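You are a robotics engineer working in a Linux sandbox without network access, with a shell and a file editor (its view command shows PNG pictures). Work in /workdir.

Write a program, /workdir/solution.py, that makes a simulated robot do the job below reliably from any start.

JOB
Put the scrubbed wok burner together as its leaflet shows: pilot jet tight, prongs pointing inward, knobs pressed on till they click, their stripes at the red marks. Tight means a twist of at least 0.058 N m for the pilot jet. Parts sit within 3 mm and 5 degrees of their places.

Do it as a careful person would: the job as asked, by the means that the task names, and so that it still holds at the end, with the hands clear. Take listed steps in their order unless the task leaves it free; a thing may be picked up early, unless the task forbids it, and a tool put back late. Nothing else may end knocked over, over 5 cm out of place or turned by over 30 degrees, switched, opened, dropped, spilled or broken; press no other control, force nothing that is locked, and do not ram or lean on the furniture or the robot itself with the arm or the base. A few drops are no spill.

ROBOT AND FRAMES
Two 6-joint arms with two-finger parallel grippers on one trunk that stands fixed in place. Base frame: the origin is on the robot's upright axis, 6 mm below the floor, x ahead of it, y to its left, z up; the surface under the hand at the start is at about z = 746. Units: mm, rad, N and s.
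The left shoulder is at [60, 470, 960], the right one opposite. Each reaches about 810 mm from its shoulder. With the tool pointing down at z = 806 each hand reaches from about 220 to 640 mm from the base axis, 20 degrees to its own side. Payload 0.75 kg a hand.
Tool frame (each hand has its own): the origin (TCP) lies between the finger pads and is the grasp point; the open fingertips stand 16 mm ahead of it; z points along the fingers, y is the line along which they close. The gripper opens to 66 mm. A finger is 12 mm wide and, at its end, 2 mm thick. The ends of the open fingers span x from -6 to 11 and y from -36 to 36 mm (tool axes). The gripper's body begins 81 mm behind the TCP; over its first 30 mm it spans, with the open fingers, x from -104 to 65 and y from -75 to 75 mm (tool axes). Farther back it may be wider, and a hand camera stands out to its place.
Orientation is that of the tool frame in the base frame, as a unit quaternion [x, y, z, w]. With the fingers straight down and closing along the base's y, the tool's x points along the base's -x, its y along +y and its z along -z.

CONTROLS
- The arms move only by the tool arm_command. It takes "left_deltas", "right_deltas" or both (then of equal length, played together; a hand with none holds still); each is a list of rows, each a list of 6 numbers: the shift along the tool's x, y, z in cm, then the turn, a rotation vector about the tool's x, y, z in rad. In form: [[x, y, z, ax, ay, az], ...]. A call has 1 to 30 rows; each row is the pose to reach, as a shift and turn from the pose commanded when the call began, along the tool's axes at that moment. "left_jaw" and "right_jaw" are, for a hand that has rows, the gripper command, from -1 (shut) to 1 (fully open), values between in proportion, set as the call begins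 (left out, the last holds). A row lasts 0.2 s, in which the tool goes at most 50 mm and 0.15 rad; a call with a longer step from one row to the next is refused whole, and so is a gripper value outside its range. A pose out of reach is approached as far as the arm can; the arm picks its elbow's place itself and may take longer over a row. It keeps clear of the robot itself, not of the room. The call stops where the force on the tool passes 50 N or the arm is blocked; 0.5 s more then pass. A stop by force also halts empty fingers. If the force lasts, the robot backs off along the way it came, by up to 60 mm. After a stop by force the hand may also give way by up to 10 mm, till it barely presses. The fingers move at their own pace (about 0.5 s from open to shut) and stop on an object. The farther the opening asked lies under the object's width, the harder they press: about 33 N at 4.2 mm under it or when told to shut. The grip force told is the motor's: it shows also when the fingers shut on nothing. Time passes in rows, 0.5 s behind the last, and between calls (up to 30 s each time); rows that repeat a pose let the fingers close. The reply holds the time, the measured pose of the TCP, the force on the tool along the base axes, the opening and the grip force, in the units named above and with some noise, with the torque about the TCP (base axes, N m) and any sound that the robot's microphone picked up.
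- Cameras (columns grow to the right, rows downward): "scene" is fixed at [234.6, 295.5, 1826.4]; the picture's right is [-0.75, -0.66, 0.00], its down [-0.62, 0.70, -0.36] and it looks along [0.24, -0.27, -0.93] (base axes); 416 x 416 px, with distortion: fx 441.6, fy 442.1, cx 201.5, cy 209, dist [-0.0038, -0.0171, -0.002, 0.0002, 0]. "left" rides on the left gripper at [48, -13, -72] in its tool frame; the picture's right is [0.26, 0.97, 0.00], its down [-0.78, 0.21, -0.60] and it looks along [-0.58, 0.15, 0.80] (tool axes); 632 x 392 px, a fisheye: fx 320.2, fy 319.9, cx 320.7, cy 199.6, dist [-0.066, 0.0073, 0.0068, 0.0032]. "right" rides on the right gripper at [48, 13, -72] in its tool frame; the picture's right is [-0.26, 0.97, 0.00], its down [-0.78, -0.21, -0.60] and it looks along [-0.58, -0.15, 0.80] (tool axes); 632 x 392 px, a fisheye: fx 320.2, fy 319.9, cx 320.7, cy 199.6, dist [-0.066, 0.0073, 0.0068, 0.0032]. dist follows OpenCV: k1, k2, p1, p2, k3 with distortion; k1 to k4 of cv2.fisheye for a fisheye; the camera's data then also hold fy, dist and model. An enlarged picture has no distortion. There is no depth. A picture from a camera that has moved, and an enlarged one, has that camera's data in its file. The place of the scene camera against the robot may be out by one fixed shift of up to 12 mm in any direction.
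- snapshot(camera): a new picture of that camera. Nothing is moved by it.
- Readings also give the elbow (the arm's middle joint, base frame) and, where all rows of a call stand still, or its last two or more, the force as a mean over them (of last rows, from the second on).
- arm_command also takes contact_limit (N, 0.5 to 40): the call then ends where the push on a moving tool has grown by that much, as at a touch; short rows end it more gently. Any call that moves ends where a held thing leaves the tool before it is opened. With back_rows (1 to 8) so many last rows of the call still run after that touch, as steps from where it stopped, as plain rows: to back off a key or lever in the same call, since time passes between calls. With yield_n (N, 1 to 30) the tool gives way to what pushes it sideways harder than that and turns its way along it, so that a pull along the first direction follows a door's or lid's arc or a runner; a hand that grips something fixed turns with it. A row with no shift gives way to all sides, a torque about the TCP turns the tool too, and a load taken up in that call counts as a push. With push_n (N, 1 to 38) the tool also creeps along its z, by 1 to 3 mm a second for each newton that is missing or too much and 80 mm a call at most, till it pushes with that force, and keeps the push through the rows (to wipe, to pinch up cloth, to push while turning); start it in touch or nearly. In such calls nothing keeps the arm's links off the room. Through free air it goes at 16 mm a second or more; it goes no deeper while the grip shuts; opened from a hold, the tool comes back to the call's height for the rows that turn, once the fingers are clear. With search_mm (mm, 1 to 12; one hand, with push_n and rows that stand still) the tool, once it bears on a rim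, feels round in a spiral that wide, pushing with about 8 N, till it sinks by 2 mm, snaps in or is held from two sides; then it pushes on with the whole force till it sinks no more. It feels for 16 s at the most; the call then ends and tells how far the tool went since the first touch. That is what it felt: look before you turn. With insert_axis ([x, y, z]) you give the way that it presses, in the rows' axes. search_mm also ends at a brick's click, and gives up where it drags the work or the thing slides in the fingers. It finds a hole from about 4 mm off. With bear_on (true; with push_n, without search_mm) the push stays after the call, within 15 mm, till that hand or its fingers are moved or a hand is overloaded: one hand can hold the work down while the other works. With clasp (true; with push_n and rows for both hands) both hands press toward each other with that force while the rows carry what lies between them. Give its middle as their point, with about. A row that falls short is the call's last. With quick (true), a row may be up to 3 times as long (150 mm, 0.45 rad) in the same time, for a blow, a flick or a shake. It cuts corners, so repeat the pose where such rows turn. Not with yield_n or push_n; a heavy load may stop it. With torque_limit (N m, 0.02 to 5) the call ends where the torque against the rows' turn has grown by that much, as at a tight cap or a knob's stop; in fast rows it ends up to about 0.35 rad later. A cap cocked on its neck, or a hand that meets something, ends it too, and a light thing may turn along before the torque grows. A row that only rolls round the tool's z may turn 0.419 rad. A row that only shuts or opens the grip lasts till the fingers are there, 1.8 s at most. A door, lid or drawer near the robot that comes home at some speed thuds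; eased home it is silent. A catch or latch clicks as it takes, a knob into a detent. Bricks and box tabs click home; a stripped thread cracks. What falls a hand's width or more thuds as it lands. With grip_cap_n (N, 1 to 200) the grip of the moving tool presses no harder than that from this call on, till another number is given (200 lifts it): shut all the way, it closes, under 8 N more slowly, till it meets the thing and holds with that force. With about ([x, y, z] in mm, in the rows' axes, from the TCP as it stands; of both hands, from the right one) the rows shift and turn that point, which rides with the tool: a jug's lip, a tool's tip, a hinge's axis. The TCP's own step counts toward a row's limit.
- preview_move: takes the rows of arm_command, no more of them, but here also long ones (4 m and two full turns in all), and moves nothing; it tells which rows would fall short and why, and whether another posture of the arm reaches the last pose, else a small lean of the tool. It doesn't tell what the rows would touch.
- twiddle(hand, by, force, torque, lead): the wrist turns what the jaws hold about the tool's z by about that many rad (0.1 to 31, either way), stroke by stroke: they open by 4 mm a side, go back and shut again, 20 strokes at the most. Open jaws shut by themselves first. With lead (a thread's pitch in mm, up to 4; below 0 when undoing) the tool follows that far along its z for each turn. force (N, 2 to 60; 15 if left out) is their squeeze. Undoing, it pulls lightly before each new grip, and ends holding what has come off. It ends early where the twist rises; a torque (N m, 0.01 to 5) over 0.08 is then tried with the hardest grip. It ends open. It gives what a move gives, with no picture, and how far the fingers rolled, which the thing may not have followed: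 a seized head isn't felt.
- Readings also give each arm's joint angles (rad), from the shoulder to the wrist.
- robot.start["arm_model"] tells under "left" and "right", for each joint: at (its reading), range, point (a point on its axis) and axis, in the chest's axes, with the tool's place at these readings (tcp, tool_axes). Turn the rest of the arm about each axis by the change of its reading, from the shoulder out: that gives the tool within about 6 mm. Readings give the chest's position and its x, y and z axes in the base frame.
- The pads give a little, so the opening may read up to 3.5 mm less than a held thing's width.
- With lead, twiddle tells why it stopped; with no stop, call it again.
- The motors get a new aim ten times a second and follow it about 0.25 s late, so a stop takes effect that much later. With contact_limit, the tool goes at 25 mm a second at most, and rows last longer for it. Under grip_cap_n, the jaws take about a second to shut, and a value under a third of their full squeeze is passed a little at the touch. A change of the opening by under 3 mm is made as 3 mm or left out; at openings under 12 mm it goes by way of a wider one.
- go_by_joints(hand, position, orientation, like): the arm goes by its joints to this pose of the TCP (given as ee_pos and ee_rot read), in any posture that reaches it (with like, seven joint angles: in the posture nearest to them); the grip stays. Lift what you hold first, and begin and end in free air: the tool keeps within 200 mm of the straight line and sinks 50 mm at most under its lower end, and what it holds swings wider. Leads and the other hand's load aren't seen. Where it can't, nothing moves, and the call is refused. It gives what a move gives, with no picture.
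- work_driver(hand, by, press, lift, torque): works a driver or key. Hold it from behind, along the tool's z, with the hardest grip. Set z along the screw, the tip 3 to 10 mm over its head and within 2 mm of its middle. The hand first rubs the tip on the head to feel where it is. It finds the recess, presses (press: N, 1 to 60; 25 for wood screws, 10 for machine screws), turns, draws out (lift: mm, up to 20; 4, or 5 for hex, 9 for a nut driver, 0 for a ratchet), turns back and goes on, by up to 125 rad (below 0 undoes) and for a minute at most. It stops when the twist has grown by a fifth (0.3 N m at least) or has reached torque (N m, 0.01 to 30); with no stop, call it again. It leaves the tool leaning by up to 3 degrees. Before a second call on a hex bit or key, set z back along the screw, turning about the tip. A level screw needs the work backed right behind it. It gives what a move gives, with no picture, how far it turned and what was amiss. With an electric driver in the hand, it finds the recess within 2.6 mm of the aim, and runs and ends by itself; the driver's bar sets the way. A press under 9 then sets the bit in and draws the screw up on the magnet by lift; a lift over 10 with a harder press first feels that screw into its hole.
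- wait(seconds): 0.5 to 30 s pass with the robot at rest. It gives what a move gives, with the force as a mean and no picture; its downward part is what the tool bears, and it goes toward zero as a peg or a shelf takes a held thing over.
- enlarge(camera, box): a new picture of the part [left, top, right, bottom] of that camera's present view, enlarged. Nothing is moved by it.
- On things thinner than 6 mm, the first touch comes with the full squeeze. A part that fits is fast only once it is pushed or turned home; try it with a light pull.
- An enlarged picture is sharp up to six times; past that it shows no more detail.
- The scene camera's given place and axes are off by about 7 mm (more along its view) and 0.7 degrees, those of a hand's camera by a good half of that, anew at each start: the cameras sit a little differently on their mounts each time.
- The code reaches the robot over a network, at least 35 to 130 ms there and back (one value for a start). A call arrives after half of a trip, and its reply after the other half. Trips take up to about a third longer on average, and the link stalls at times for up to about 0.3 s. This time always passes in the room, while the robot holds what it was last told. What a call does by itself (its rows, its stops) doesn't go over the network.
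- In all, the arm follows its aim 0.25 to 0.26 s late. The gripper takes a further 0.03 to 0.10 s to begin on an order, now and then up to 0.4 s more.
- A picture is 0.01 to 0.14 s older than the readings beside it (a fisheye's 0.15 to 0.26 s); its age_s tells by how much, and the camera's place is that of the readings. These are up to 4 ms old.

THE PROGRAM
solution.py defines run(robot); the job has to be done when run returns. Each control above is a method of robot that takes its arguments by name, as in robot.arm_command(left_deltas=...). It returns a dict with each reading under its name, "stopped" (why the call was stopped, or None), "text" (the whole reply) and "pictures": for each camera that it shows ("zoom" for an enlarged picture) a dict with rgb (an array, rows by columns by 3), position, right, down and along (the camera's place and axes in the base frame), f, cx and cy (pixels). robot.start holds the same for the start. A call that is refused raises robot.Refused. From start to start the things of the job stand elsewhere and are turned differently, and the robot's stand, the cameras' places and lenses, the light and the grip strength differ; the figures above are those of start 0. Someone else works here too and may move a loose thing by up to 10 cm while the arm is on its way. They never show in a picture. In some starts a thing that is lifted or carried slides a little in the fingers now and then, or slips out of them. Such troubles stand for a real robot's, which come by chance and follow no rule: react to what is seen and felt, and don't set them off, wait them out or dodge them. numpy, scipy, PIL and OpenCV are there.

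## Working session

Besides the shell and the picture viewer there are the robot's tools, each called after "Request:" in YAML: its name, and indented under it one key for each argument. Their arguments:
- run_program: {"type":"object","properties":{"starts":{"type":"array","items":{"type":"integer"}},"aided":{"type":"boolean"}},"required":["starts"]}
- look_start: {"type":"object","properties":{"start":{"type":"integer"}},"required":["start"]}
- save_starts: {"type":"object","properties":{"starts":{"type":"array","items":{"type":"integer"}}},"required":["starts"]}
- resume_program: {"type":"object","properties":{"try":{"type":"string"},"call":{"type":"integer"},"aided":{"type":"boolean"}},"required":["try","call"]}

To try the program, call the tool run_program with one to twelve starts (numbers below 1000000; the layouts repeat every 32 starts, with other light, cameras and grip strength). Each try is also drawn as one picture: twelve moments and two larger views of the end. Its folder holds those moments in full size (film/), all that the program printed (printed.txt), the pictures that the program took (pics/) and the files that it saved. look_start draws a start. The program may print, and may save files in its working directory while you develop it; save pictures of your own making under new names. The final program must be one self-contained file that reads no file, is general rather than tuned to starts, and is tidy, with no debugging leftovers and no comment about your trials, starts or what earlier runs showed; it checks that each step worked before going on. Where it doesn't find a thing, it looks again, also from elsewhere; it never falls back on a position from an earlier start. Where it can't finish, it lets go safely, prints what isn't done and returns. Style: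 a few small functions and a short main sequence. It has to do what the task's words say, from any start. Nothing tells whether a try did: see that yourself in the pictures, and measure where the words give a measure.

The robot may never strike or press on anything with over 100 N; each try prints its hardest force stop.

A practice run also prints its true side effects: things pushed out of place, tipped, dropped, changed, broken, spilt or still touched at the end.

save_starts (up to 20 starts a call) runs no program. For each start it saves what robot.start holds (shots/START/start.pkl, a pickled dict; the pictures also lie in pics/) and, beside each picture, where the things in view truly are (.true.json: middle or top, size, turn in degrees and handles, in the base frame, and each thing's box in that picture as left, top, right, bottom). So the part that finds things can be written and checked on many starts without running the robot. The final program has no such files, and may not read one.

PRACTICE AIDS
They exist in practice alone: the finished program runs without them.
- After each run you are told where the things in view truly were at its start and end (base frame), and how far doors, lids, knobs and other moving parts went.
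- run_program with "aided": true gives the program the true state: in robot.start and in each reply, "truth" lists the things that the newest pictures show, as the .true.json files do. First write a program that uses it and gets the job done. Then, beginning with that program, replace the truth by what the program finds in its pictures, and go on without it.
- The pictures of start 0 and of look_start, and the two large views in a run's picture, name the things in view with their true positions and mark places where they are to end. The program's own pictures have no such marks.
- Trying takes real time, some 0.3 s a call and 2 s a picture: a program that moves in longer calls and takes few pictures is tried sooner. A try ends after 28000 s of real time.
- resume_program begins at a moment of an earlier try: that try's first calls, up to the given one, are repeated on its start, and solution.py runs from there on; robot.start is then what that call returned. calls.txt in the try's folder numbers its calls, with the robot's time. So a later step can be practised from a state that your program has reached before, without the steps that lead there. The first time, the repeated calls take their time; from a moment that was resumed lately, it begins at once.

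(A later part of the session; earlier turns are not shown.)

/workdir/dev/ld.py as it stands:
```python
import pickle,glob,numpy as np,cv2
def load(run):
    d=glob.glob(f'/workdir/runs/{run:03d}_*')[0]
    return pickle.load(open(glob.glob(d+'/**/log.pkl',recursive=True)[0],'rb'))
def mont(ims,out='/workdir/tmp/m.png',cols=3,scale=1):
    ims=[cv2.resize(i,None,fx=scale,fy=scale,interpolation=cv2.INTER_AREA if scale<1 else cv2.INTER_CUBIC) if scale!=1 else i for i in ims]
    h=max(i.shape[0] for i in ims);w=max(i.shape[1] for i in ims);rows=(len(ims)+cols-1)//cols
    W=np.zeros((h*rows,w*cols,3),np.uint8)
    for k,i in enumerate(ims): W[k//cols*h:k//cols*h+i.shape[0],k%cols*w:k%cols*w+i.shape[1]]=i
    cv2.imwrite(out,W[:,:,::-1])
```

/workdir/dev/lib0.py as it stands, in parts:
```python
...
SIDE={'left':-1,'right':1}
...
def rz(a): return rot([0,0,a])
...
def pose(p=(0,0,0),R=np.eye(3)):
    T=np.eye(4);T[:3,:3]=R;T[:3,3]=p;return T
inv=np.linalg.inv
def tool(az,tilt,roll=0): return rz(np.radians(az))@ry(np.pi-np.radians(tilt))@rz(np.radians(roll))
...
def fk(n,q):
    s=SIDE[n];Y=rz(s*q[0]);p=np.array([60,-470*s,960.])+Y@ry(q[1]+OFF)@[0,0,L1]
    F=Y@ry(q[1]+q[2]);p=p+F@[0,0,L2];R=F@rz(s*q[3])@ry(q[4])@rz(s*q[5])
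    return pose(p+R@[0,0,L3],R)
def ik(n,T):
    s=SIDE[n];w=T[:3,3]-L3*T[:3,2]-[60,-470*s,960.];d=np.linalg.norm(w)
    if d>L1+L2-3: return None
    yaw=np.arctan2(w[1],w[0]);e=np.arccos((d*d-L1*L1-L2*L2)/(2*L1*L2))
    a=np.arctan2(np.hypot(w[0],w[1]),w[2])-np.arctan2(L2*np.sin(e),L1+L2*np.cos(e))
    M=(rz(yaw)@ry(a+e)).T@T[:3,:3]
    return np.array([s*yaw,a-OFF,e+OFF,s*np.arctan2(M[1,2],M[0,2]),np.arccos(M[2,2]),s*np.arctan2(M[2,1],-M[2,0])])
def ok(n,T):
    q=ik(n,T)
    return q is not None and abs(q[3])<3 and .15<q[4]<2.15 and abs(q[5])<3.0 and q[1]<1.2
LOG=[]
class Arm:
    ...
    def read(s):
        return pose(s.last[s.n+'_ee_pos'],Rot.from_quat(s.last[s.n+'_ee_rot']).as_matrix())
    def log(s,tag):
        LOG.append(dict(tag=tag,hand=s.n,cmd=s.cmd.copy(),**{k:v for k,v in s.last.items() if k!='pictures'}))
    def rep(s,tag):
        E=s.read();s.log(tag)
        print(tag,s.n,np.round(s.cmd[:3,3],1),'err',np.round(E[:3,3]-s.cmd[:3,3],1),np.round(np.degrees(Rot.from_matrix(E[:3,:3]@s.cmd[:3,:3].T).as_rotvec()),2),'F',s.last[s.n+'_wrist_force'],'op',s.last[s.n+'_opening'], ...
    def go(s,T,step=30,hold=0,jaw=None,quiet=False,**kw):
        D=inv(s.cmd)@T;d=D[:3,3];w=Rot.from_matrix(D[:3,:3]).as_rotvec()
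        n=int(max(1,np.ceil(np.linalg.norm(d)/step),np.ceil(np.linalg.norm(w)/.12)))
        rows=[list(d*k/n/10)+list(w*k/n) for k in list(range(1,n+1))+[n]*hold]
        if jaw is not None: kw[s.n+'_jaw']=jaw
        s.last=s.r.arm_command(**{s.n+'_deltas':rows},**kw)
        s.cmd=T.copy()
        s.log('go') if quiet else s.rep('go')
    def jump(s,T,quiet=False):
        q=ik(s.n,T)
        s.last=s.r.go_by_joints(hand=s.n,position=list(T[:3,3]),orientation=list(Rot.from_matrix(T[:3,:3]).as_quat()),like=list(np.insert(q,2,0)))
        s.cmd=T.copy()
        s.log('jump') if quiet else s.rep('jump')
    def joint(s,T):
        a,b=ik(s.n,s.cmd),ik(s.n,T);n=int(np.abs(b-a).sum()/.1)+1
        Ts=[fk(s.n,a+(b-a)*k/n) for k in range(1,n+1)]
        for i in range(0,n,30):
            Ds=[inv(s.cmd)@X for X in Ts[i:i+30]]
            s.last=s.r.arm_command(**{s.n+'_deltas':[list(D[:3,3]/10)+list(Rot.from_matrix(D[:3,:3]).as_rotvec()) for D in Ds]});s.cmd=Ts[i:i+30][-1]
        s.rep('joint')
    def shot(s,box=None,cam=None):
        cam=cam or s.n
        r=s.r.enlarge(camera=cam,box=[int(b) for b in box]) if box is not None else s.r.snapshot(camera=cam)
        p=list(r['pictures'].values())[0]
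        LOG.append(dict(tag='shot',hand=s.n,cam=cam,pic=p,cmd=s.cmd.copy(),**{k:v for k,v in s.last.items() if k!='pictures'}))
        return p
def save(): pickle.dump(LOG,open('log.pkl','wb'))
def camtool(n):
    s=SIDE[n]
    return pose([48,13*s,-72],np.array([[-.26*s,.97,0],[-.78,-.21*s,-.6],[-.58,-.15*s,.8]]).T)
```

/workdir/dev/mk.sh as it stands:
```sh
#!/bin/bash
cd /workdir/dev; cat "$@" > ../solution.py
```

```bash
cd /workdir/dev; cat > v3.py <<'E'
from ld import *
from lib0 import *
np.set_printoptions(suppress=True,linewidth=220,precision=2)
def jac(n,q):
    T=fk(n,q);J=[]
    for e in np.eye(6):
        U=fk(n,q+1e-5*e);J.append(np.r_[(U[:3,3]-T[:3,3])/1e3,Rot.from_matrix(U[:3,:3]@T[:3,:3].T).as_rotvec()]/1e-5)
    return np.array(J).T
for d in ('011_start1','007_start1'):
  L=pickle.load(open(f'../runs/{d}/log.pkl','rb'))
  for l in (L[::2] if d[2]=='1' else L[-14:]):
    n=l['hand'];qc=ik(n,l['cmd']);qj=np.delete(l[n+'_joint angles'],2)
    print(l['tag'].ljust(6),'qj-cmd',np.round((qj-qc)*1e3),'tau',jac(n,qj).T@np.r_[l[n+'_wrist_force'],l[n+'_ft_torque']],l[n+'_ft_torque'],l['stopped'] and 1)
E
python3 v3.py; tail -20 ../runs/007_start1/printed.txt | cut -c1-250; cat ../runs/005_start2/printed.txt | cut -c1-220 | tail -30
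```

```text
joint  qj-cmd [ 1. -6.  5.  4. 13.  3.] tau [ 0.34 -0.13  0.94  0.07  0.74 -0.02] [-0.06, 0.1, 0.04] None
big    qj-cmd [ -2.  -4.   7.   2.  -5. -10.] tau [-0.52  0.23  1.26 -0.15  0.74 -0.06] [0.04, -0.13, 0.04] None
hold   qj-cmd [ -2.  -4.   5.   2.  -5. -10.] tau [ 0.11  0.14  1.14  0.    0.66 -0.03] [0.08, -0.12, 0.02] None
+2     qj-cmd [-3. -1. -3. -1. 11.  4.] tau [-0.61 -0.15  0.89 -0.08  0.6   0.  ] [0.09, -0.06, 0.02] None
+2     qj-cmd [-3. -1. -3.  5. 12. -5.] tau [-0.23  0.45  1.35 -0.05  0.77 -0.02] [0.06, -0.08, 0.02] None
+2     qj-cmd [-5. -2. -2.  1. 10. -7.] tau [ 0.39 -0.15  0.82 -0.01  0.55 -0.07] [0.02, -0.13, 0.03] None
+2     qj-cmd [-4. -1. -2. -1.  9. -4.] tau [-0.57  0.15  1.11 -0.08  0.69  0.  ] [0.08, -0.05, 0.02] None
+2     qj-cmd [-1. -1. -3. -5. 11.  4.] tau [-0.18  0.92  1.59 -0.02  0.83  0.01] [0.06, -0.08, -0.02] None
hold   qj-cmd [-3.  2. -6. -5. 12.  2.] tau [-0.22 -0.13  0.45 -0.05  0.29 -0.02] [0.07, -0.08, 0.02] None
-w     qj-cmd [ -2.   6. -10.  -3.  12.   3.] tau [-0.26 -0.55 -0.34 -0.08 -0.04 -0.02] [-0.09, 0.06, 0.01] None
-w     qj-cmd [  0.  14. -18.   3.  15.   6.] tau [ 0.11 -0.34 -0.56 -0.02 -0.28 -0.02] [-0.07, 0.0, -0.02] None
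-w     qj-cmd [  2.  22. -19.  13.  19.  -9.] tau [ 0.16 -0.29 -0.65 -0.01 -0.39 -0.03] [-0.01, -0.03, 0.02] None
-w     qj-cmd [  4.  30. -10.  -0.   7.   8.] tau [-0.2   0.44 -1.06 -0.09 -0.82 -0.04] [-0.04, -0.01, 0.02] None
-w     qj-cmd [  4.  33. -16.   2.  11.  10.] tau [ 0.03  0.61 -0.84  0.05 -0.76  0.04] [0.06, 0.0, -0.02] None
-w     qj-cmd [  4.  32. -15.  -1.  10.   9.] tau [ 0.42  1.11 -0.34  0.09 -0.49  0.03] [-0.01, 0.02, -0.03] None
-w     qj-cmd [  3.  35. -18.   1.  14.   9.] tau [ 0.18  1.23 -0.07  0.09 -0.4   0.05] [0.1, -0.03, -0.02] None
-w     qj-cmd [  1.  33. -17.   4.  12.   3.] tau [ 0.15  0.49 -0.74  0.   -0.68 -0.02] [0.06, -0.09, 0.01] None
-2     qj-cmd [  1.  32. -11.  10.   8.  -4.] tau [ 0.44  0.41 -0.69  0.   -0.61 -0.06] [0.01, -0.1, 0.03] None
-2     qj-cmd [  1.  30. -13.   7.  12.  -0.] tau [ 0.18  0.41 -1.17  0.03 -0.82  0.01] [-0.08, 0.09, -0.01] None
-2     qj-cmd [  2.  31. -10.   8.   7.  -3.] tau [ 0.3   0.38 -0.87  0.08 -0.58  0.04] [-0.09, 0.14, -0.04] None
-2     qj-cmd [  2.  33. -14.  13.  11.  -6.] tau [ 0.03  0.05 -0.8  -0.03 -0.6  -0.02] [0.05, -0.08, 0.02] None
-2     qj-cmd [  1.  30. -13.   7.  10.  -0.] tau [ 0.14  0.36 -1.19  0.01 -0.9  -0.02] [0.04, -0.02, 0.04] None
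hold   qj-cmd [  3.  30. -15.  -2.  12.   7.] tau [-0.05  0.56 -0.9  -0.   -0.73  0.01] [0.01, 0.02, 0.0] None
0.06   qj-cmd [ 4. -3.  5.  1.  2. -4.] tau [ 0.06 -0.26  0.89 -0.    0.62 -0.02] [0.07, -0.08, 0.02] None
0.005  qj-cmd [-2. -1.  1. -7.  3.  5.] tau [ 0.44  0.07  1.06  0.07  0.67 -0.02] [0.07, -0.08, 0.02] None
0.01   qj-cmd [-5. -4.  0.  1.  4. -2.] tau [-0.21  0.11  0.82 -0.08  0.53 -0.02] [0.0, -0.05, 0.0] None
0.02   qj-cmd [-1. -4.  5. -1. -3. -6.] tau [ 0.46 -0.36  0.6   0.05  0.51 -0.04] [0.04, -0.06, 0.03] None
0.001  qj-cmd [-3.  0. -5. -1. 12. -4.] tau [ 0.39  0.34  1.15  0.03  0.69 -0.03] [0.08, -0.1, 0.01] None
go     qj-cmd [-4. 43.  8. -1.  2. -3.] tau [ 0.09  0.15 -1.18  0.04 -1.08  0.01] [-0.05, 0.08, 0.0] None
go     qj-cmd [-4. 46.  3. -1.  5. -3.] tau [ 0.05 -0.01 -1.36  0.01 -1.15 -0.01] [-0.09, 0.09, 0.01] None
go     qj-cmd [-4. 38. 15. -1. -2. -3.] tau [-0.33  0.96  0.19 -0.02 -0.2   0.03] [0.06, 0.0, 0.0] None
go     qj-cmd [-4. 29. 23. -1. -8. -4.] tau [-0.14  0.99  0.79  0.01  0.32  0.04] [0.08, -0.04, -0.03] None
go     qj-cmd [-4. 20. 25. -1. -7. -4.] tau [-0.58  0.89  1.09 -0.09  0.6   0.02] [0.11, -0.09, -0.01] None
go     qj-cmd [-4. 11. 29. -0. -7. -4.] tau [0.07 0.89 1.39 0.06 0.92 0.03] [0.1, -0.03, 0.0] None
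go     qj-cmd [-4.  6. 24. -0. -8. -4.] tau [-0.28  0.42  1.44 -0.03  1.15  0.01] [0.11, -0.07, 0.01] None
go     qj-cmd [-4.  4. 26. -0. -8. -4.] tau [0.05 0.26 1.24 0.05 1.06 0.03] [0.07, -0.02, -0.01] None
jump   qj-cmd [ 4. 40. -4.  2. -1. -8.] tau [ 0.37  0.26 -1.09  0.05 -0.98 -0.02] [0.05, -0.07, 0.03] None
go     qj-cmd [ 0. 36.  1.  4. -1. -3.] tau [ 0.03 -0.01 -1.18 -0.05 -0.88  0.03] [-0.01, -0.03, -0.03] None
go     qj-cmd [ 0.  5.  2.  8.  2. -9.] tau [ 0.53 -0.71 -0.63  0.16 -0.15  0.  ] [-0.05, 0.12, -0.01] None
go     qj-cmd [-54. -67. 156.   3. -66. -52.] tau [-0.02 -0.42 -0.54 -0.06 -0.2  -0.  ] [-0.07, 0.03, -0.01] 1
go     qj-cmd [ 3. 17. -5.  3.  3.  3.] tau [-0.04 -0.37 -1.67 -0.08 -0.97  0.02] [-0.07, 0.08, -0.03] None
go     qj-cmd [ 3. 14. 13.  2. -7.  4.] tau [ 0.06  0.61  0.23  0.01 -0.16 -0.04] [0.08, -0.09, 0.05] None
left_grasp_force: 0.1
left_joint angles: [0.262, -0.517, 0.0, 2.265, 0.0, 1.405, 0.26]
left_elbow: [-33.1, 495.0, 1250.1]
right_ee_pos: [442.4, -112.4, 789.5]
right_ee_rot: [-0.003, 0.997, -0.011, 0.076]
right_wrist_force: [1.0, 0.9, 0.5]
right_ft_torque: [-0.07, 0.03, -0.01]
right_opening: 0.0
right_grasp_force: 24.9
right_joint angles: [0.799, 0.745, 0.0, 1.361, -0.152, 0.949, 0.876]
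right_elbow: [231.7, -293.1, 1140.1]
right joints allow a turn about the tool's z of: [2.094, -3.84]
chest position: [0.0, -0.0, 959.9]
chest axes: [[1.0, 0.0, 0.0], [0.0, 1.0, 0.0], [0.0, 0.0, 1.0]]
stopped in row 10 (right hand): the force on the tool changed by as much as was asked; the commanded pose now lies on the row's line, as far along as the tool got
dict_keys(['stopped', 'text', 'time', 'left_ee_pos', 'left_ee_rot', 'left_wrist_force', 'left_ft_torque', 'left_opening', 'left_grasp_force', 'left_joint angles', 'left_elbow', 'right_ee_pos', 'right_ee_rot', 'right_wrist_force', 'right_ft_torque', '
every row is in reach
[{'name': 'wok burner body', 'centre': [548.0, 9.0, 789.0], 'size': [220.0, 285.0, 63.0], 'yaw': -92.0, 'tilt': 0, 'foot_top_z': [757.0, 820.0]}]
[0, -30, 0] t 68.3 [ 2. 16. -3.  3.  2.  5.] [-2.5 -0.3 -7.2] [4.2, 3.6, -1.0]
[0, 0, 100] t 69.7 [ 3. 10. 17.  3. -9.  4.] [ -4.7  -1.2 -10.3] [0.2, 0.2, -1.5]
go [ 366. -382.  888.] err [-106.9  -35.8   60.7] [0.46 0.34 0.11] F [-1.6, -0.5, -0.1] None [] 0.45
go [ 367. -382.  888.] err [-107.1  -36.6   61.1] [0.46 0.34 0.11] F [-1.7, -0.3, -1.1] None [] 0.6
go [ 368. -382.  888.] err [-107.9  -36.4   60.2] [0.46 0.46 0.11] F [-2.5, 0.1, -0.4] None [] 0.43
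go [ 369. -382.  888.] err [-107.9  -36.8   60.3] [0.46 0.46 0.11] F [-1.5, -0.4, 0.1] None [] 0.44
go [ 369. -381.  888.] err [-107.4  -37.2   60.3] [0.46 0.46 0.  ] F [-1.2, 0.0, -0.3] None [] 0.46
go [ 369. -380.  888.] err [-107.3  -37.2   60.5] [0.46 0.46 0.  ] F [-2.2, -1.6, -0.8] None [] 0.46
go [ 369. -379.  888.] err [-107.3  -38.1   60.5] [0.46 0.46 0.  ] F [-2.2, -0.8, -0.9] None [] 0.46
go [ 369. -378.  888.] err [-107.3  -37.8   60.8] [0.46 0.46 0.11] F [-2.3, -1.4, -0.5] None [] 0.48
go [ 369. -377.  888.] err [-106.9  -37.3   60.7] [0.46 0.46 0.11] F [-2.3, -1.1, 0.0] None [] 0.61
go [ 369. -376.  888.] err [-107.2  -37.7   60.9] [0.46 0.46 0.11] F [-1.6, -0.7, -0.2] None [] 0.44
go [ 369. -375.  888.] err [-107.6  -37.6   60.8] [0.46 0.46 0.11] F [-1.1, -0.6, -0.7] None [] 0.44
go [ 369. -374.  888.] err [-107.6  -37.3   60.9] [0.46 0.46 0.  ] F [-2.1, -0.7, 0.4] None [] 0.46
go [ 369. -374.  889.] err [-106.8  -37.4   60.6] [0.46 0.34 0.  ] F [-1.4, -1.2, -1.1] None [] 0.45
go [ 369. -374.  890.] err [-106.8  -37.4   59.6] [0.46 0.34 0.  ] F [-1.2, -1.8, -1.6] None [] 0.44
go [ 369. -374.  891.] err [-106.2  -37.2   60. ] [0.46 0.46 0.  ] F [-0.5, -0.7, -0.7] None [] 0.45
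go [ 369. -374.  892.] err [-106.2  -37.2   59.1] [0.46 0.46 0.  ] F [0.0, -1.2, -2.1] None [] 0.61
go [ 369. -374.  893.] err [-105.8  -37.    59. ] [0.46 0.46 0.  ] F [-0.9, -0.2, -1.6] None [] 0.46
go [ 369. -374.  894.] err [-106.4  -37.    58.9] [0.46 0.46 0.  ] F [-0.3, 0.5, -1.8] None [] 0.46
go [ 369. -374.  895.] err [-105.6  -37.    58.7] [0.46 0.46 0.  ] F [0.5, -0.5, -1.2] None [] 0.46
go [ 369. -374.  896.] err [-105.6  -37.    58.8] [0.46 0.57 0.  ] F [0.0, -0.7, -2.1] None [] 0.46
go [648. 225. 941.] err [-62.9  13.1  10.8] [-0.34  0.34  0.23] F [-1.8, 1.3, 0.7] None [] 1.59
go [608. 225. 866.] err [-64.2  14.9  -1.9] [ 0.34  1.83 -0.11] F [6.1, -2.4, -0.8] None [] 1.0
shot 0.69 {'f': 320.2, 'cx': 320.7, 'cy': 199.6, 'rgb': (392, 632, 3)}
shot 0.53 {'f': 566.3, 'cx': 317.6, 'cy': 314.8, 'rgb': (632, 632, 3)}
go [648. 225. 941.] err [-63.3  13.1  10.5] [-0.46  0.46  0.11] F [-2.4, 1.4, -0.2] None [] 0.79
go [455. 166. 959.] err [-62.2  14.    4.4] [ 0.11  1.15 -0.23] F [3.6, -2.3, 0.0] None [] 1.29
go [415. 166. 884.] err [-62.1  14.5   7.6] [ 0.11  0.8  -0.11] F [3.0, -1.6, -1.1] None [] 0.72
shot 0.8 {'f': 320.2, 'cx': 320.7, 'cy': 199.6, 'rgb': (392, 632, 3)}
shot 0.55 {'f': 566.3, 'cx': 317.6, 'cy': 314.8, 'rgb': (632, 632, 3)}
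go [455. 166. 959.] err [-64.8  14.8   6.3] [-0.23  0.69  0.  ] F [-1.9, -0.2, -1.4] None [] 0.8
```

```bash
cd /workdir/dev; cat > v2.py <<'E'
from ld import *
from lib0 import *
np.set_printoptions(suppress=True,linewidth=220,precision=1,formatter={'float':lambda x:f'{x:5.1f}'})
Ls=[pickle.load(open(f'../runs/{d}/log.pkl','rb')) for d in ('011_start1','011_start2')]
for ls in zip(*Ls):
    s=ls[0]['tag'].ljust(6)
    for l in ls:
        qc=ik('right',l['cmd']);qj=np.delete(l['right_joint angles'],2);F=fk('right',qj);A=rz(qc[0])
        s+=f" {np.round((qj-qc)*1e3).astype(int)} {(F[:3,3]-l['cmd'][:3,3])@A} {np.round(Rot.from_matrix(F[:3,:3]@l['cmd'][:3,:3].T).as_rotvec()@A*1e3).astype(int)}".ljust(66)
    print(s)
L=load(7)
for l in L[:45]:
    n=l['hand'];qc=ik(n,l['cmd']);qj=np.delete(l[n+'_joint angles'],2);print(np.round(qc*1e3).astype(int),np.round(qj*1e3).astype(int),np.round((qj-qc)*1e3).astype(int))
E
python3 v2.py
```

```text
joint  [ 1 -6  5  4 13  3] [ -3.1   1.3  -0.3] [ 6 13 -2]                [ 3 -4  5 -1  9 10] [ -2.5   2.0  -1.0] [ 5 10 -4]               
big    [  1  31 -17  11  16  -5] [  1.2   1.7 -15.3] [ 7 31  0]          [ -1  31 -12  11  13  -5] [  0.5   0.5 -17.0] [ 7 33 -1]         
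big    [ -2  -4   7   2  -5 -10] [ -0.8  -0.7  -0.1] [-4 -1  6]          [-2  0 -3  2  8 -6] [ -0.6  -0.8  -0.2] [-2  6  2]               
hold   [ -2  -4   5   2  -5 -10] [ -0.4  -0.7   0.7] [-4 -3  6]          [-2  0 -3  2  8 -6] [ -0.6  -0.8  -0.2] [-2  6  2]               
hold   [ -2  -4   5   2  -5 -10] [ -0.4  -0.7   0.7] [-4 -3  6]          [-2  0 -3  2  8 -6] [ -0.6  -0.8  -0.2] [-2  6  2]               
hold   [ -2  -4   5   2  -5 -10] [ -0.4  -0.7   0.7] [-4 -3  6]          [-2  0 -3  2  8 -6] [ -0.6  -0.8  -0.2] [-2  6  2]               
+2     [-3 -1 -3 -1 11  4] [ -1.0  -1.8   0.1] [ 2  8 -6]                [-3  1 -3  0  6 -1] [ -0.3  -1.7  -0.5] [-1  5 -2]               
+2     [-1  1 -5 -5 11  7] [ -0.6  -1.0  -0.3] [ 0  7 -5]                [-3  3 -6  0 11 -1] [ -0.5  -1.7  -1.2] [-1  9 -2]               
+2     [-3 -1 -3  5 12 -5] [ -1.2  -1.1  -0.0] [2 9 0]                   [-3  1 -4 -2  9  2] [ -0.6  -1.9  -0.5] [-1  7 -4]               
+2     [-3  0 -4  3 10 -7] [ -0.7  -1.3   0.0] [-2  7  2]                [-3 -1 -2  0  8  2] [ -0.8  -1.7   0.1] [ 1  6 -4]               
+2     [-5 -2 -2  1 10 -7] [ -1.1  -2.9   0.5] [-3  7  0]                [-4  0 -4 -2  8  1] [ -0.4  -2.6   0.3] [-1  5 -4]               
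+2     [-4  1 -4 -1  8 -4] [ -0.4  -2.4  -0.4] [-3  6  0]                [-4  0 -5 -4 10 -1] [ -0.5  -2.8   0.4] [-4  6 -2]               
+2     [-4 -1 -2 -1  9 -4] [ -1.0  -2.4  -0.0] [-3  7  0]                [-3 -2 -3 -5  8  3] [ -0.5  -2.3   1.2] [-3  4 -4]               
+2     [-3 -3  0 -3  9 -1] [ -1.4  -2.0   0.4] [-4  7 -1]                [-3 -1 -7 -5  9  4] [  0.2  -2.3   2.1] [-2  2 -5]               
+2     [-1 -1 -3 -5 11  4] [ -1.0  -1.0   0.1] [-2  8 -3]                [-3 -1 -5 -5  7  4] [  0.0  -2.2   1.5] [-2  2 -4]               
+2     [-3  2 -6 -5 12  2] [ -0.6  -2.3  -0.7] [-4  9 -3]                [-3 -1 -3  2  5 -5] [ -0.1  -1.4   0.9] [-1  2  1]               
hold   [-3  2 -6 -5 12  2] [ -0.6  -2.3  -0.7] [-4  9 -3]                [-3 -1 -3  5  5 -7] [ -0.1  -1.1   0.9] [0 2 1]                  
hold   [-3  2 -6 -5 12  2] [ -0.6  -2.3  -0.7] [-4  9 -3]                [-3 -1 -3  5  5 -7] [ -0.1  -1.1   0.9] [0 2 1]                  
-w     [ -2   6 -10  -3  12   3] [  0.2  -1.5  -1.6] [-1  9 -4]          [-2  3 -7  9  7 -8] [  0.4  -0.0  -0.3] [4 4 2]                  
-w     [ -1  10 -14  -1  13   5] [  0.9  -0.5  -2.7] [ 2 10 -4]          [ -1   7 -11   8   9  -7] [  0.9   0.5  -1.5] [3 6 3]            
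-w     [  0  14 -18   3  15   6] [  1.4   0.5  -3.8] [ 6 12 -6]          [  0  11 -15  10   9  -6] [  1.7   1.4  -2.4] [6 6 2]            
-w     [  1  18 -15   9  17  -6] [  0.2   1.9  -7.9] [ 5 21  3]          [  1  16 -15  11  11  -4] [  1.2   2.2  -5.9] [ 8 13  1]         
-w     [  2  22 -19  13  19  -9] [  0.7   2.9  -9.1] [ 7 23  5]          [  2  20 -10  13   8  -3] [  0.3   3.0 -10.1] [10 19  1]         
-w     [ 3 26 -7 -2  5  7] [ -0.1   2.0 -14.8] [ 2 25 -2]                [  1  24 -14   4  12  -3] [  0.5   1.3 -11.5] [ 2 23  2]         
-w     [  4  30 -10   0   7   8] [  0.1   2.8 -16.4] [ 5 27 -2]          [  2  28 -17   4  14  -2] [  0.8   1.9 -13.1] [ 2 26  2]         
-w     [  3  32 -14   0   9   9] [  0.7   2.2 -16.3] [ 6 27 -4]          [  1  32 -12   5  12  -2] [ -0.2   1.4 -17.5] [ 3 33  1]         
-w     [  4  33 -16   2  11  10] [  0.9   3.0 -16.3] [ 8 28 -4]          [  2  35 -16   7  14  -3] [  0.3   2.2 -18.0] [ 5 34  2]         
-w     [  3  33 -13  -1   9   8] [  0.5   2.0 -17.3] [ 4 29 -3]          [  1  32 -16   8  16  -2] [  0.2   1.8 -16.3] [ 6 33  0]         
-w     [  4  32 -15  -1  10   9] [  0.9   2.6 -15.9] [ 4 27 -3]          [  2  32 -14   6  10  -1] [  0.7   2.1 -16.3] [ 5 29  1]         
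-w     [  3  35 -18   0  12   9] [  1.3   2.1 -16.8] [ 6 29 -4]          [  2  33 -16   7  12  -3] [  0.9   2.3 -16.4] [ 5 30  2]         
-w     [  3  35 -18   1  14   9] [  1.0   2.2 -17.1] [ 6 31 -5]          [ -1  33 -15   9  14  -5] [  0.3   0.5 -17.1] [ 5 33  0]         
-w     [  4  30 -13  -5  10  11] [  0.7   2.2 -15.4] [ 2 27 -3]          [  0  32 -13   7   9  -3] [  0.7   1.0 -16.6] [ 5 29  0]         
-w     [  1  33 -17   4  12   3] [  1.2   1.2 -15.9] [ 5 29 -3]          [  1  31 -14   9  11  -2] [  0.7   1.8 -15.8] [ 7 29  0]         
-w     [ 2 30 -9 -1  6  3] [  0.4   1.4 -16.5] [ 1 28  0]                [  1  31 -11  10   7  -2] [  0.6   2.0 -16.5] [ 8 28  0]         
-2     [  1  32 -11  10   8  -4] [  0.5   2.0 -17.3] [ 7 30  1]          [  1  32 -11  10   8  -7] [  0.5   2.0 -17.3] [ 5 30  4]         
-2     [  1  34 -13  10  11  -3] [  0.4   2.0 -18.1] [ 8 33  0]          [ -1  34 -13  12  10  -7] [  0.6   0.9 -18.0] [ 7 32  1]         
-2     [  1  30 -13   7  12   0] [  0.4   1.6 -15.7] [ 7 30 -1]          [  1  30 -13   4  10   6] [  0.8   1.3 -15.4] [ 8 27 -5]         
-2     [  2  31 -15   9  14  -3] [  0.6   2.4 -15.7] [ 7 31  2]          [  3  32 -14   6  12   6] [  0.6   2.8 -16.5] [ 9 30 -3]         
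-2     [  2  31 -10   8   7  -3] [  0.5   2.4 -16.9] [ 6 29  2]          [ 4 27 -7  8  7  4] [ -0.1   3.6 -15.6] [10 28 -1]               
-2     [  0  31 -12  10   9  -4] [  0.7   1.3 -16.3] [ 7 29  0]          [ 2 29 -9 10  9 -2] [  0.0   2.6 -16.3] [ 8 30  1]               
-2     [  2  33 -14  13  11  -6] [  0.8   2.9 -17.0] [ 8 31  3]          [ 2 30 -7 12  4 -6] [  0.3   2.8 -17.1] [ 8 28  3]               
-2     [  3  32 -11  14   8  -4] [  0.6   3.6 -17.3] [11 30  2]          [ 1 30 -9 14  6 -9] [  0.5   2.4 -16.6] [ 7 28  4]               
-2     [  1  30 -13   7  10   0] [  0.9   1.6 -15.4] [ 7 28 -1]          [ -1  32 -10  19   8 -12] [  0.4   1.6 -17.7] [10 31  3]         
-2     [  3  30 -15  -2  12   7] [  1.1   1.8 -14.7] [ 2 27 -2]          [  1  30 -12   9  10  -5] [  0.7   1.8 -15.8] [ 5 29  2]         
hold   [  3  30 -15  -2  12   7] [  1.1   1.8 -14.7] [ 2 27 -2]          [  1  29 -10   9  10  -5] [  0.2   1.8 -16.0] [ 5 30  2]         
hold   [  3  30 -15  -2  12   7] [  1.1   1.8 -14.7] [ 2 27 -2]          [  1  29 -10   9  10  -5] [  0.2   1.8 -16.0] [ 5 30  2]         
0.06   [ 4 -3  5  1  2 -4] [ -1.5   3.0  -0.8] [-1  5  7]                [ 2 -2  1 -4  1  1] [ -0.4   1.1   0.4] [-3  1  3]               
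0.005  [-1 -3  1 -2  3  3] [ -0.7  -0.6   0.8] [ 0  2 -2]                [-3  0 -2  0 10  2] [ -1.2  -1.6  -0.8] [ 1  9 -4]               
0.005  [-2 -1  1 -7  3  5] [ -0.8  -1.8  -0.5] [-4  4 -4]                [-1 -1 -1 -5  6  7] [ -0.7  -0.9  -0.1] [ 0  5 -5]               
0.01   [  0   1  -3 -10   7   8] [ -0.5  -0.9  -0.6] [-5  6 -3]          [ -2  -1  -3 -10   7   6] [ -0.4  -2.2   0.6] [-6  4 -4]         
0.01   [-5 -4  0  1  4 -2] [ -0.5  -2.8   1.7] [ 0  1 -3]                [-3  0 -4 -1  5 -1] [  0.1  -1.7   0.7] [-1  2 -1]               
0.02   [ 0 -1 -1 -9  6  2] [ -0.8  -0.8  -0.1] [-7  5  2]                [ 0 -3  1 -9  5  4] [ -1.0  -0.8   0.5] [-6  4  0]               
0.02   [-1 -4  5 -1 -3 -6] [ -0.6  -0.5   0.5] [-4 -2  5]                [-3 -2  0 -4  9  1] [ -1.5  -2.1  -0.1] [-3  8 -2]               
0.001  [-2 -3  6 -2 -4 -5] [ -0.7  -1.3  -0.4] [-5 -1  3]                [-4  2 -6 -5 10  4] [ -0.4  -2.8  -0.4] [-2  7 -5]               
0.001  [-3  0 -5 -1 12 -4] [ -0.8  -1.6   0.3] [-3  7  2]                [-3  1 -5 -6  9  6] [ -0.4  -2.3  -0.1] [-2  6 -5]               
0.001  [-4  2 -6 -2 11 -5] [ -0.5  -2.4  -0.5] [-4  7  2]                [-4  0 -4 -7  8  5] [ -0.4  -3.1   0.3] [-4  5 -5]               
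[ 257 -528 2265    0 1405  257] [ 262 -517 2264    0 1405  260] [ 5 11 -1  0  0  3]
[779 981 537   5 926  -8] [780 993 545   7 941 -10] [ 1 12  8  2 15 -2]
[779 985 663   5 796  -8] [ 780 1000  660    9  808  -12] [ 1 15 -3  4 12 -4]
[779 985 663   5 796  -8] [ 780 1000  660   10  808  -12] [ 1 15 -3  5 12 -4]
[779 985 663   5 796  -8] [ 780 1000  660   10  808  -12] [ 1 15 -3  5 12 -4]
[779 981 537   5 926  -8] [780 995 564  10 920 -14] [ 1 14 27  5 -6 -6]
[779 981 537   5 926  -8] [780 995 550  10 929 -14] [ 1 14 13  5  3 -6]
[779 981 537   5 926  -8] [780 995 550  10 929 -14] [ 1 14 13  5  3 -6]
[779 985 663   5 796  -8] [ 780 1000  658   10  810  -12] [ 1 15 -5  5 14 -4]
[779 981 537   5 926  -8] [780 995 546  10 929 -14] [ 1 14  9  5  3 -6]
[779 985 663   5 796  -8] [ 780 1000  658   10  808  -12] [ 1 15 -5  5 12 -4]
[779 986 667   5 791  -9] [ 780 1000  670   10  801  -12] [ 1 14  3  5 10 -3]
[779 987 672   6 785  -9] [ 780 1000  677   10  792  -12] [ 1 13  5  4  7 -3]
[779 988 676   6 780  -9] [ 780 1002  679   10  791  -12] [ 1 14  3  4 11 -3]
[779 990 680   6 774  -9] [ 780 1002  682   10  784  -12] [ 1 12  2  4 10 -3]
[779 991 684   6 769  -9] [ 780 1002  686   10  778  -12] [ 1 11  2  4  9 -3]
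[779 992 688   6 764  -9] [ 780 1004  686   10  775  -12] [ 1 12 -2  4 11 -3]
[779 994 691   6 758  -9] [ 780 1004  696   10  766  -12] [ 1 10  5  4  8 -3]
[779 996 695   6 753  -9] [ 780 1004  698   10  761  -12] [ 1  8  3  4  8 -3]
[779 993 689   6 761  -9] [ 780 1005  698   10  763  -12] [ 1 12  9  4  2 -3]
[779 991 684   6 769  -9] [ 780 1005  698   10  770  -12] [ 1 14 14  4  1 -3]
[779 989 678   6 777  -9] [ 780 1005  693   10  778  -14] [ 1 16 15  4  1 -5]
[779 987 672   6 785  -9] [ 780 1005  677   10  791  -14] [ 1 18  5  4  6 -5]
[779 985 665   5 793  -8] [ 780 1005  675   10  792  -14] [ 1 20 10  5 -1 -6]
[779 983 658   5 802  -8] [ 780 1005  674   10  801  -14] [ 1 22 16  5 -1 -6]
[779 982 651   5 810  -8] [ 780 1005  672   10  806  -14] [ 1 23 21  5 -4 -6]
[779 981 644   5 819  -8] [ 780 1005  663   10  819  -14] [ 1 24 19  5  0 -6]
[779 980 636   5 828  -8] [ 780 1005  654   10  827  -14] [ 1 25 18  5 -1 -6]
[779 979 627   5 837  -8] [ 780 1004  646   10  836  -14] [ 1 25 19  5 -1 -6]
[779 980 636   5 828  -8] [ 780 1005  646   10  836  -14] [ 1 25 10  5  8 -6]
[779 981 644   5 819  -8] [ 780 1005  646   10  829  -14] [ 1 24  2  5 10 -6]
[779 982 651   5 810  -8] [ 780 1005  648   10  822  -14] [ 1 23 -3  5 12 -6]
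[779 983 658   5 802  -8] [ 780 1005  656   10  812  -14] [ 1 22 -2  5 10 -6]
[779 985 665   5 793  -8] [ 780 1005  667   10  805  -14] [ 1 20  2  5 12 -6]
[779 987 672   6 785  -9] [ 780 1005  670   10  796  -14] [ 1 18 -2  4 11 -5]
[779 989 678   6 777  -9] [ 780 1005  684   10  784  -14] [ 1 16  6  4  7 -5]
[779 991 684   6 769  -9] [ 780 1005  684   10  782  -12] [ 1 14  0  4 13 -3]
[779 993 689   6 761  -9] [ 780 1005  689   10  770  -12] [ 1 12  0  4  9 -3]
[779 996 695   6 753  -9] [ 780 1007  691   10  766  -12] [ 1 11 -4  4 13 -3]
[777 996 695   8 753 -12] [ 778 1007  696   12  761  -16] [ 1 11  1  4  8 -4]
[774 996 694  10 753 -16] [ 775 1007  696   16  761  -19] [ 1 11  2  6  8 -3]
[772 996 694  13 753 -19] [ 775 1005  696   17  761  -23] [ 3  9  2  4  8 -4]
[770 996 694  15 754 -23] [ 771 1005  696   19  761  -28] [ 1  9  2  4  7 -5]
[767 996 694  17 754 -26] [ 770 1007  696   21  761  -30] [ 3 11  2  4  7 -4]
[770 996 694  15 754 -23] [ 770 1007  698   21  761  -30] [ 0 11  4  6  7 -7]
```

```bash
cd /workdir/dev; python3 - <<'E'
s=open('lib0.py').read()
s=s.replace("def save(): pickle.dump(LOG,open('log.pkl','wb'))","def save():\n    for i in range(0,len(LOG),25): pickle.dump(LOG[i:i+25],open(f'log{i:05d}.pkl','wb'))")
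s=s.replace("        s.rep('joint')\n","        s.log('joint')\n")
open('lib0.py','w').write(s)
s=open('ld.py').read()
s=s.replace("""def load(run):
    d=glob.glob(f'/workdir/runs/{run:03d}_*')[0]
    return pickle.load(open(glob.glob(d+'/**/log.pkl',recursive=True)[0],'rb'))""","""def load(run,start='*'):
    d=glob.glob(f'/workdir/runs/{run:03d}_start{start}')[0]
    return [e for f in sorted(glob.glob(d+'/log*.pkl')) for e in pickle.load(open(f,'rb'))]""")
open('ld.py','w').write(s)
E
cat > e6.py <<'E'
def run(robot):
    try: main(robot)
    finally: save()
def fpx(c,p):
    d=np.array(p)-c['position'];x,y,z=d@c['right'],d@c['down'],d@c['along'];r=np.hypot(x,y);t=np.arctan2(r,z);k=c['dist']
    t=t*(1+k[0]*t**2+k[1]*t**4+k[2]*t**6+k[3]*t**8)
    return c['cx']+c['f']*t*x/r,c['cy']+c['fy']*t*y/r
def main(robot):
    np.set_printoptions(suppress=True,linewidth=200,precision=1)
    T={t['name']:t for t in robot.start['truth']}
    L=Arm(robot,'left');R=Arm(robot,'right')
    home={A.n:pose([250,-400*SIDE[A.n],1000],tool(0,0)) for A in (L,R)}
    for A in (L,R): A.jump(home[A.n],quiet=True)
    for A in (L,R):
        A.jump(pose([300,-250*SIDE[A.n],880],tool(0,-25)),quiet=True)
        for j in (1,.4,-.2,-1,1):
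            A.go(A.cmd,jaw=j,hold=4,quiet=True);A.shot();LOG[-1]['what']='finger';A.shot([130,10,510,390]);LOG[-1]['what']='finger'
        A.jump(home[A.n],quiet=True)
    b=pose(T['wok burner body']['centre'],rz(np.radians(T['wok burner body']['yaw']+90)))@pose([18,0,2])
    at=lambda *p:(b@[*p,1])[:3]
    c0=R.shot(cam='scene');LOG[-1]['what']='scene'
    def szoom(name,p,h):
        c=c0;d=np.array(p)-c['position'];u,v=c['cx']+c['f']*d@c['right']/(d@c['along']),c['cy']+c['f']*d@c['down']/(d@c['along'])
        R.shot([u-h,v-h,u+h,v+h],'scene');LOG[-1]['what']=name
    szoom('scene',at(-25,0,0),75)
    for p in ((60,60),(60,-60),(-100,60),(-100,-60),(0,0),(-120,260)): szoom('scene',at(*p,0),35)
    for n in T:
        if 'board' not in n and 'body' not in n and 'leaf' not in n: szoom(n,T[n]['centre'],45 if 'guard' in n else 35)
    def view(A,name,p,size,views):
        for az,tilt,roll,dist in views:
            Rm=tool(az,tilt,roll);C=pose(R=Rm)@camtool(A.n)
            d=C[:3,:3]@[0,-.17,1];d/=np.linalg.norm(d)
            G=pose(np.array(p)-d*dist-C[:3,3],Rm);H=G.copy();H[2,3]=max(930,G[2,3])
            if not ok(A.n,G) or not ok(A.n,H): print('no',name,az,tilt);continue
            A.jump(H,quiet=True);A.go(pose([0,0,15])@G,quiet=True,hold=2)
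            c=A.shot();LOG[-1]['what']=name;u,v=fpx(c,p);h=max(55,320*size/2/dist+30)
            A.shot([max(u-h,0),max(v-h,0),u+h,v+h]);LOG[-1]['what']=name
            A.go(H,quiet=True)
    V=lambda az,d:[(az,32,0,d+25),(az+40,10,0,d),(az+5,25,160,d)]
    view(R,'stud',at(-65,0,8),25,V(30,150)+[(60,25,0,170)])
    view(R,'main',at(0,0,12),66,V(45,165)+[(45,20,0,260),(20,10,0,260)])
    view(R,'shaft',at(-132,-50,8),30,V(10,150)+[(10,30,0,230)])
    view(R,'socket',at(-74,-74,10),45,V(20,150))
    for n,s in [('inner burner',50),('flame crown',50),('burner ring',110),('flame ring',110),('pilot jet',45),('gas knob',45)]:
        view(R,n,T[n]['centre'],s,V(20,175 if s>100 else 155))
    R.jump(home['right'],quiet=True)
    view(L,'wind guard',T['wind guard']['centre'],165,[(-10,10,0,260),(-20,25,160,220),(-10,25,0,300)])
    view(L,'wok prong',T['wok prong']['centre'],95,[(-5,30,0,230),(60,15,0,220),(85,20,0,240),(-10,25,160,190)])
    view(L,'main',at(0,0,12),66,[(-45,30,0,200),(-45,15,0,260),(-20,10,0,260),(-50,40,160,220)])
    view(L,'socket',at(-74,74,10),45,[(-45,30,0,170),(-70,10,0,150),(-40,25,160,150)])
    L.jump(home['left'],quiet=True)
    def step(tag,q,hold=0,n=1,**kw):
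        a=ik('right',R.cmd)
        Ts=[fk('right',a+(q-a)*k/n) for k in list(range(1,n+1))+[n]*hold]
        Ds=[inv(R.cmd)@X for X in Ts]
        R.last=robot.arm_command(right_deltas=[list(D[:3,3]/10)+list(Rot.from_matrix(D[:3,:3]).as_rotvec()) for D in Ds],**kw);R.cmd=Ts[-1];R.log(tag)
        r=np.delete(R.last['right_joint angles'],2)
        print(tag,'err',np.round((r-q)*1e3),'pos',(R.read()[:3,3]-P0)@rz(q[0]),'F',np.array(R.last['right_wrist_force'])@rz(q[0]),R.last['stopped'] or '')
    P0=at(-135,0,45)
    R.jump(pose(P0+[0,0,80],tool(50,40,0)),quiet=True);R.go(pose(P0,tool(50,40,0)),jaw=-1,quiet=True,hold=2)
    q=ik('right',R.cmd)
    for j in (4,3):
        for d in (4,4,4,4,4,-4,-4,-4,-4,-4,-4,4): q=q+np.eye(6)[j]*d*1e-3;step(f'j{j} {d}',q)
    for k in range(22):
        step('down',ik('right',pose([0,0,-4])@R.cmd))
        if R.last['right_wrist_force'][2]>30 or R.last['stopped']: break
    for k in range(10): step('up',ik('right',pose([0,0,5])@R.cmd))
    print(robot.preview_move(right_deltas=[[0,0,-5,0,0,0],[0,0,40,0,0,0]])['text'][-500:])
    R.go(pose([0,0,60])@R.cmd)
E
./mk.sh lib0.py e6.py
```

```text
(no output)
```

Request:
run_program:
  starts: [1]
  aided: true

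```text
start 1: the program ran to its end; ended at 242 s after 282 calls; force stops 0; side effects: none; picture: runs/012_start1/film.png
truly, at the start (base frame, mm): inner burner middle [506.0, -155.0, 777.0], turned -92.0 degrees; flame crown middle [651.0, -164.0, 769.0], turned 26.0 degrees; burner ring middle [656.0, -299.0, 774.0], turned 84.0 degrees; flame ring middle [512.0, -280.0, 765.0], turned -92.0 degrees; wind guard middle [586.0, 264.0, 780.0], turned 170.0 degrees; wok prong middle [448.0, 347.0, 798.0], turned -92.0 degrees; wok prong middle [446.0, 295.0, 798.0], turned -92.0 degrees; wok prong middle [445.0, 243.0, 798.0], turned -92.0 degrees; wok prong middle [443.0, 191.0, 798.0], turned -92.0 degrees; pilot jet middle [396.0, -173.0, 765.0], turned 48.0 degrees; gas knob middle [405.0, -238.0, 772.0], turned -106.0 degrees; gas knob middle [342.0, -279.0, 760.0], turned 120.0 degrees; wok burner body middle [548.0, 9.0, 789.0], turned -92.0 degrees; burner board middle [555.0, 9.0, 758.0], turned -92.0 degrees
truly, at the end (base frame, mm): inner burner middle [506.0, -155.0, 777.0], turned -92.0 degrees; flame crown middle [651.0, -164.0, 769.0], turned 26.0 degrees; burner ring middle [656.0, -299.0, 774.0], turned 84.0 degrees; flame ring middle [512.0, -280.0, 765.0], turned -92.0 degrees; wind guard middle [586.0, 264.0, 780.0], turned 170.0 degrees; wok prong middle [448.0, 347.0, 798.0], turned -92.0 degrees; wok prong middle [446.0, 295.0, 798.0], turned -92.0 degrees; wok prong middle [445.0, 243.0, 798.0], turned -92.0 degrees; wok prong middle [443.0, 191.0, 798.0], turned -92.0 degrees; pilot jet middle [394.0, -170.0, 764.0], turned 133.0 degrees; gas knob middle [405.0, -238.0, 772.0], turned -106.0 degrees; gas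 knob middle [342.0, -279.0, 760.0], turned 120.0 degrees; wok burner body middle [548.0, 9.0, 789.0], turned -92.0 degrees; burner board middle [555.0, 9.0, 758.0], turned -92.0 degrees; staff t-shirt middle [520.0, 542.0, 789.0], its own corners (two of the hem, then the upper outer ends) [[425.0, 536.0, 750.0], [531.0, 561.0, 747.0], [436.0, 416.0, 757.0], [452.0, 604.0, 746.0]], the middle of its top edge [630.0, 507.0, 750.0], 12% lying open; wok burner leaflet middle [829.0, 1.0, 878.0], turned -92.0 degrees
 6.  2. -4.] pos [-3.5 -0.  -8.1] F [-2.7 -0.6  0.1] 
j3 4 err [-0. 10.  5. -7.  2.  2.] pos [-3.5 -0.5 -8. ] F [-1.6 -0.5  1.3] 
down err [ -0.   8.   4. -10.   8.   5.] pos [ -3.8  -0.9 -10.6] F [0.6 0.2 0.7] 
down err [ -0.   7.   3. -10.   8.   3.] pos [ -3.5  -0.5 -13.9] F [ 1.1 -0.   1.2] 
down err [-0.  4.  2. -5.  8. -2.] pos [ -2.6  -0.8 -15.7] F [-0.6  0.3  5.4] 
down err [-0. -2.  1.  4.  9. -9.] pos [ -2.   -0.8 -15.8] F [-3.  -0.3  7.6] 
down err [ -0.  -6.  -2.   5.  10. -10.] pos [  0.1  -0.9 -15.9] F [-6.4 -0.5 11. ] 
down err [ -0. -13.  -3.   6.   5.  -9.] pos [  1.6  -0.7 -15.8] F [-6.9 -0.4 14.2] 
down err [ -2. -18.  -5.   9.   5. -14.] pos [  3.   -0.8 -16. ] F [-7.5  0.  17.4] 
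down err [ -2. -23.  -7.   4.   0.  -8.] pos [  4.9  -0.8 -16. ] F [-9.1  0.5 18.7] 
down err [ -2. -27.  -9.   9.   1. -14.] pos [  6.7  -0.7 -16. ] F [-8.9  0.5 20.3] 
down err [ -2. -33.  -9.  10.  -1. -17.] pos [  8.   -0.6 -16.1] F [-9.9  0.4 22.9] 
down err [ -2. -35. -13.   9.   0. -16.] pos [  9.6  -0.7 -15.9] F [-12.5  -0.2  24.8] 
down err [ -2. -43. -13.  13.  -2. -20.] pos [ 11.   -1.  -16.2] F [-13.1  -1.1  26.2] 
down err [ -2. -48. -14.   8.  -3. -13.] pos [ 12.5  -0.8 -16.4] F [-13.1  -0.4  29. ] 
down err [ -2. -54. -15.  14.  -5. -20.] pos [ 14.   -0.9 -16.3] F [-14.5  -0.6  29.8] 
down err [ -2. -59. -18.  13.  -4. -19.] pos [ 15.9  -0.9 -16.3] F [-15.1  -1.2  31.8] 
up err [ -2. -48. -20.   8. -14. -13.] pos [ 16.   -0.8 -16.3] F [-12.3  -0.1  31.9] 
up err [ -2. -37. -23.   6. -19. -10.] pos [ 15.9  -0.7 -16.3] F [-7.3  0.2 27.6] 
up err [ -2. -26. -24.   4. -26. -10.] pos [ 15.7  -0.6 -16.1] F [ 4.1 -0.3 20.3] 
up err [ -2. -17. -25.   2. -25.  -5.] pos [ 14.7  -0.7 -16. ] F [ 7.8  1.1 15. ] 
up err [ -2. -11. -25.   0. -20.  -5.] pos [ 12.7  -0.5 -16. ] F [ 5.   0.6 13.8] 
up err [ -2.  -3. -26.   5. -18.  -8.] pos [ 11.2  -0.6 -15.9] F [ 6.7 -0.4 12.1] 
up err [ -2.   3. -24.   0. -15.  -2.] pos [  9.3  -0.7 -16. ] F [ 7.   0.2 10.4] 
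up err [ -0.   9. -21.  -2. -11.  -0.] pos [  7.3  -0.5 -15.8] F [7.  0.5 8.3] 
up err [ -0.  14. -18.   1. -12.  -3.] pos [  5.1  -0.4 -15.7] F [ 6.1 -0.8  5.9] 
up err [ -0.  21. -13.  -1.  -9.  -1.] pos [  2.6  -0.6 -15.8] F [ 5.7 -0.3  4.2] 
right hand would fall short: row 2 (row 2: joint 2 at its end (1 is at the shoulder); short by 263.0 mm and 0.0 rad; no clear posture reaches the last pose from here)
go right [431.1  13.1 886. ] err [ -4.2  -6.1 -28.9] [-2.3  1.7 -0. ] F [1.3, -0.2, -2.1] op 0.0
```

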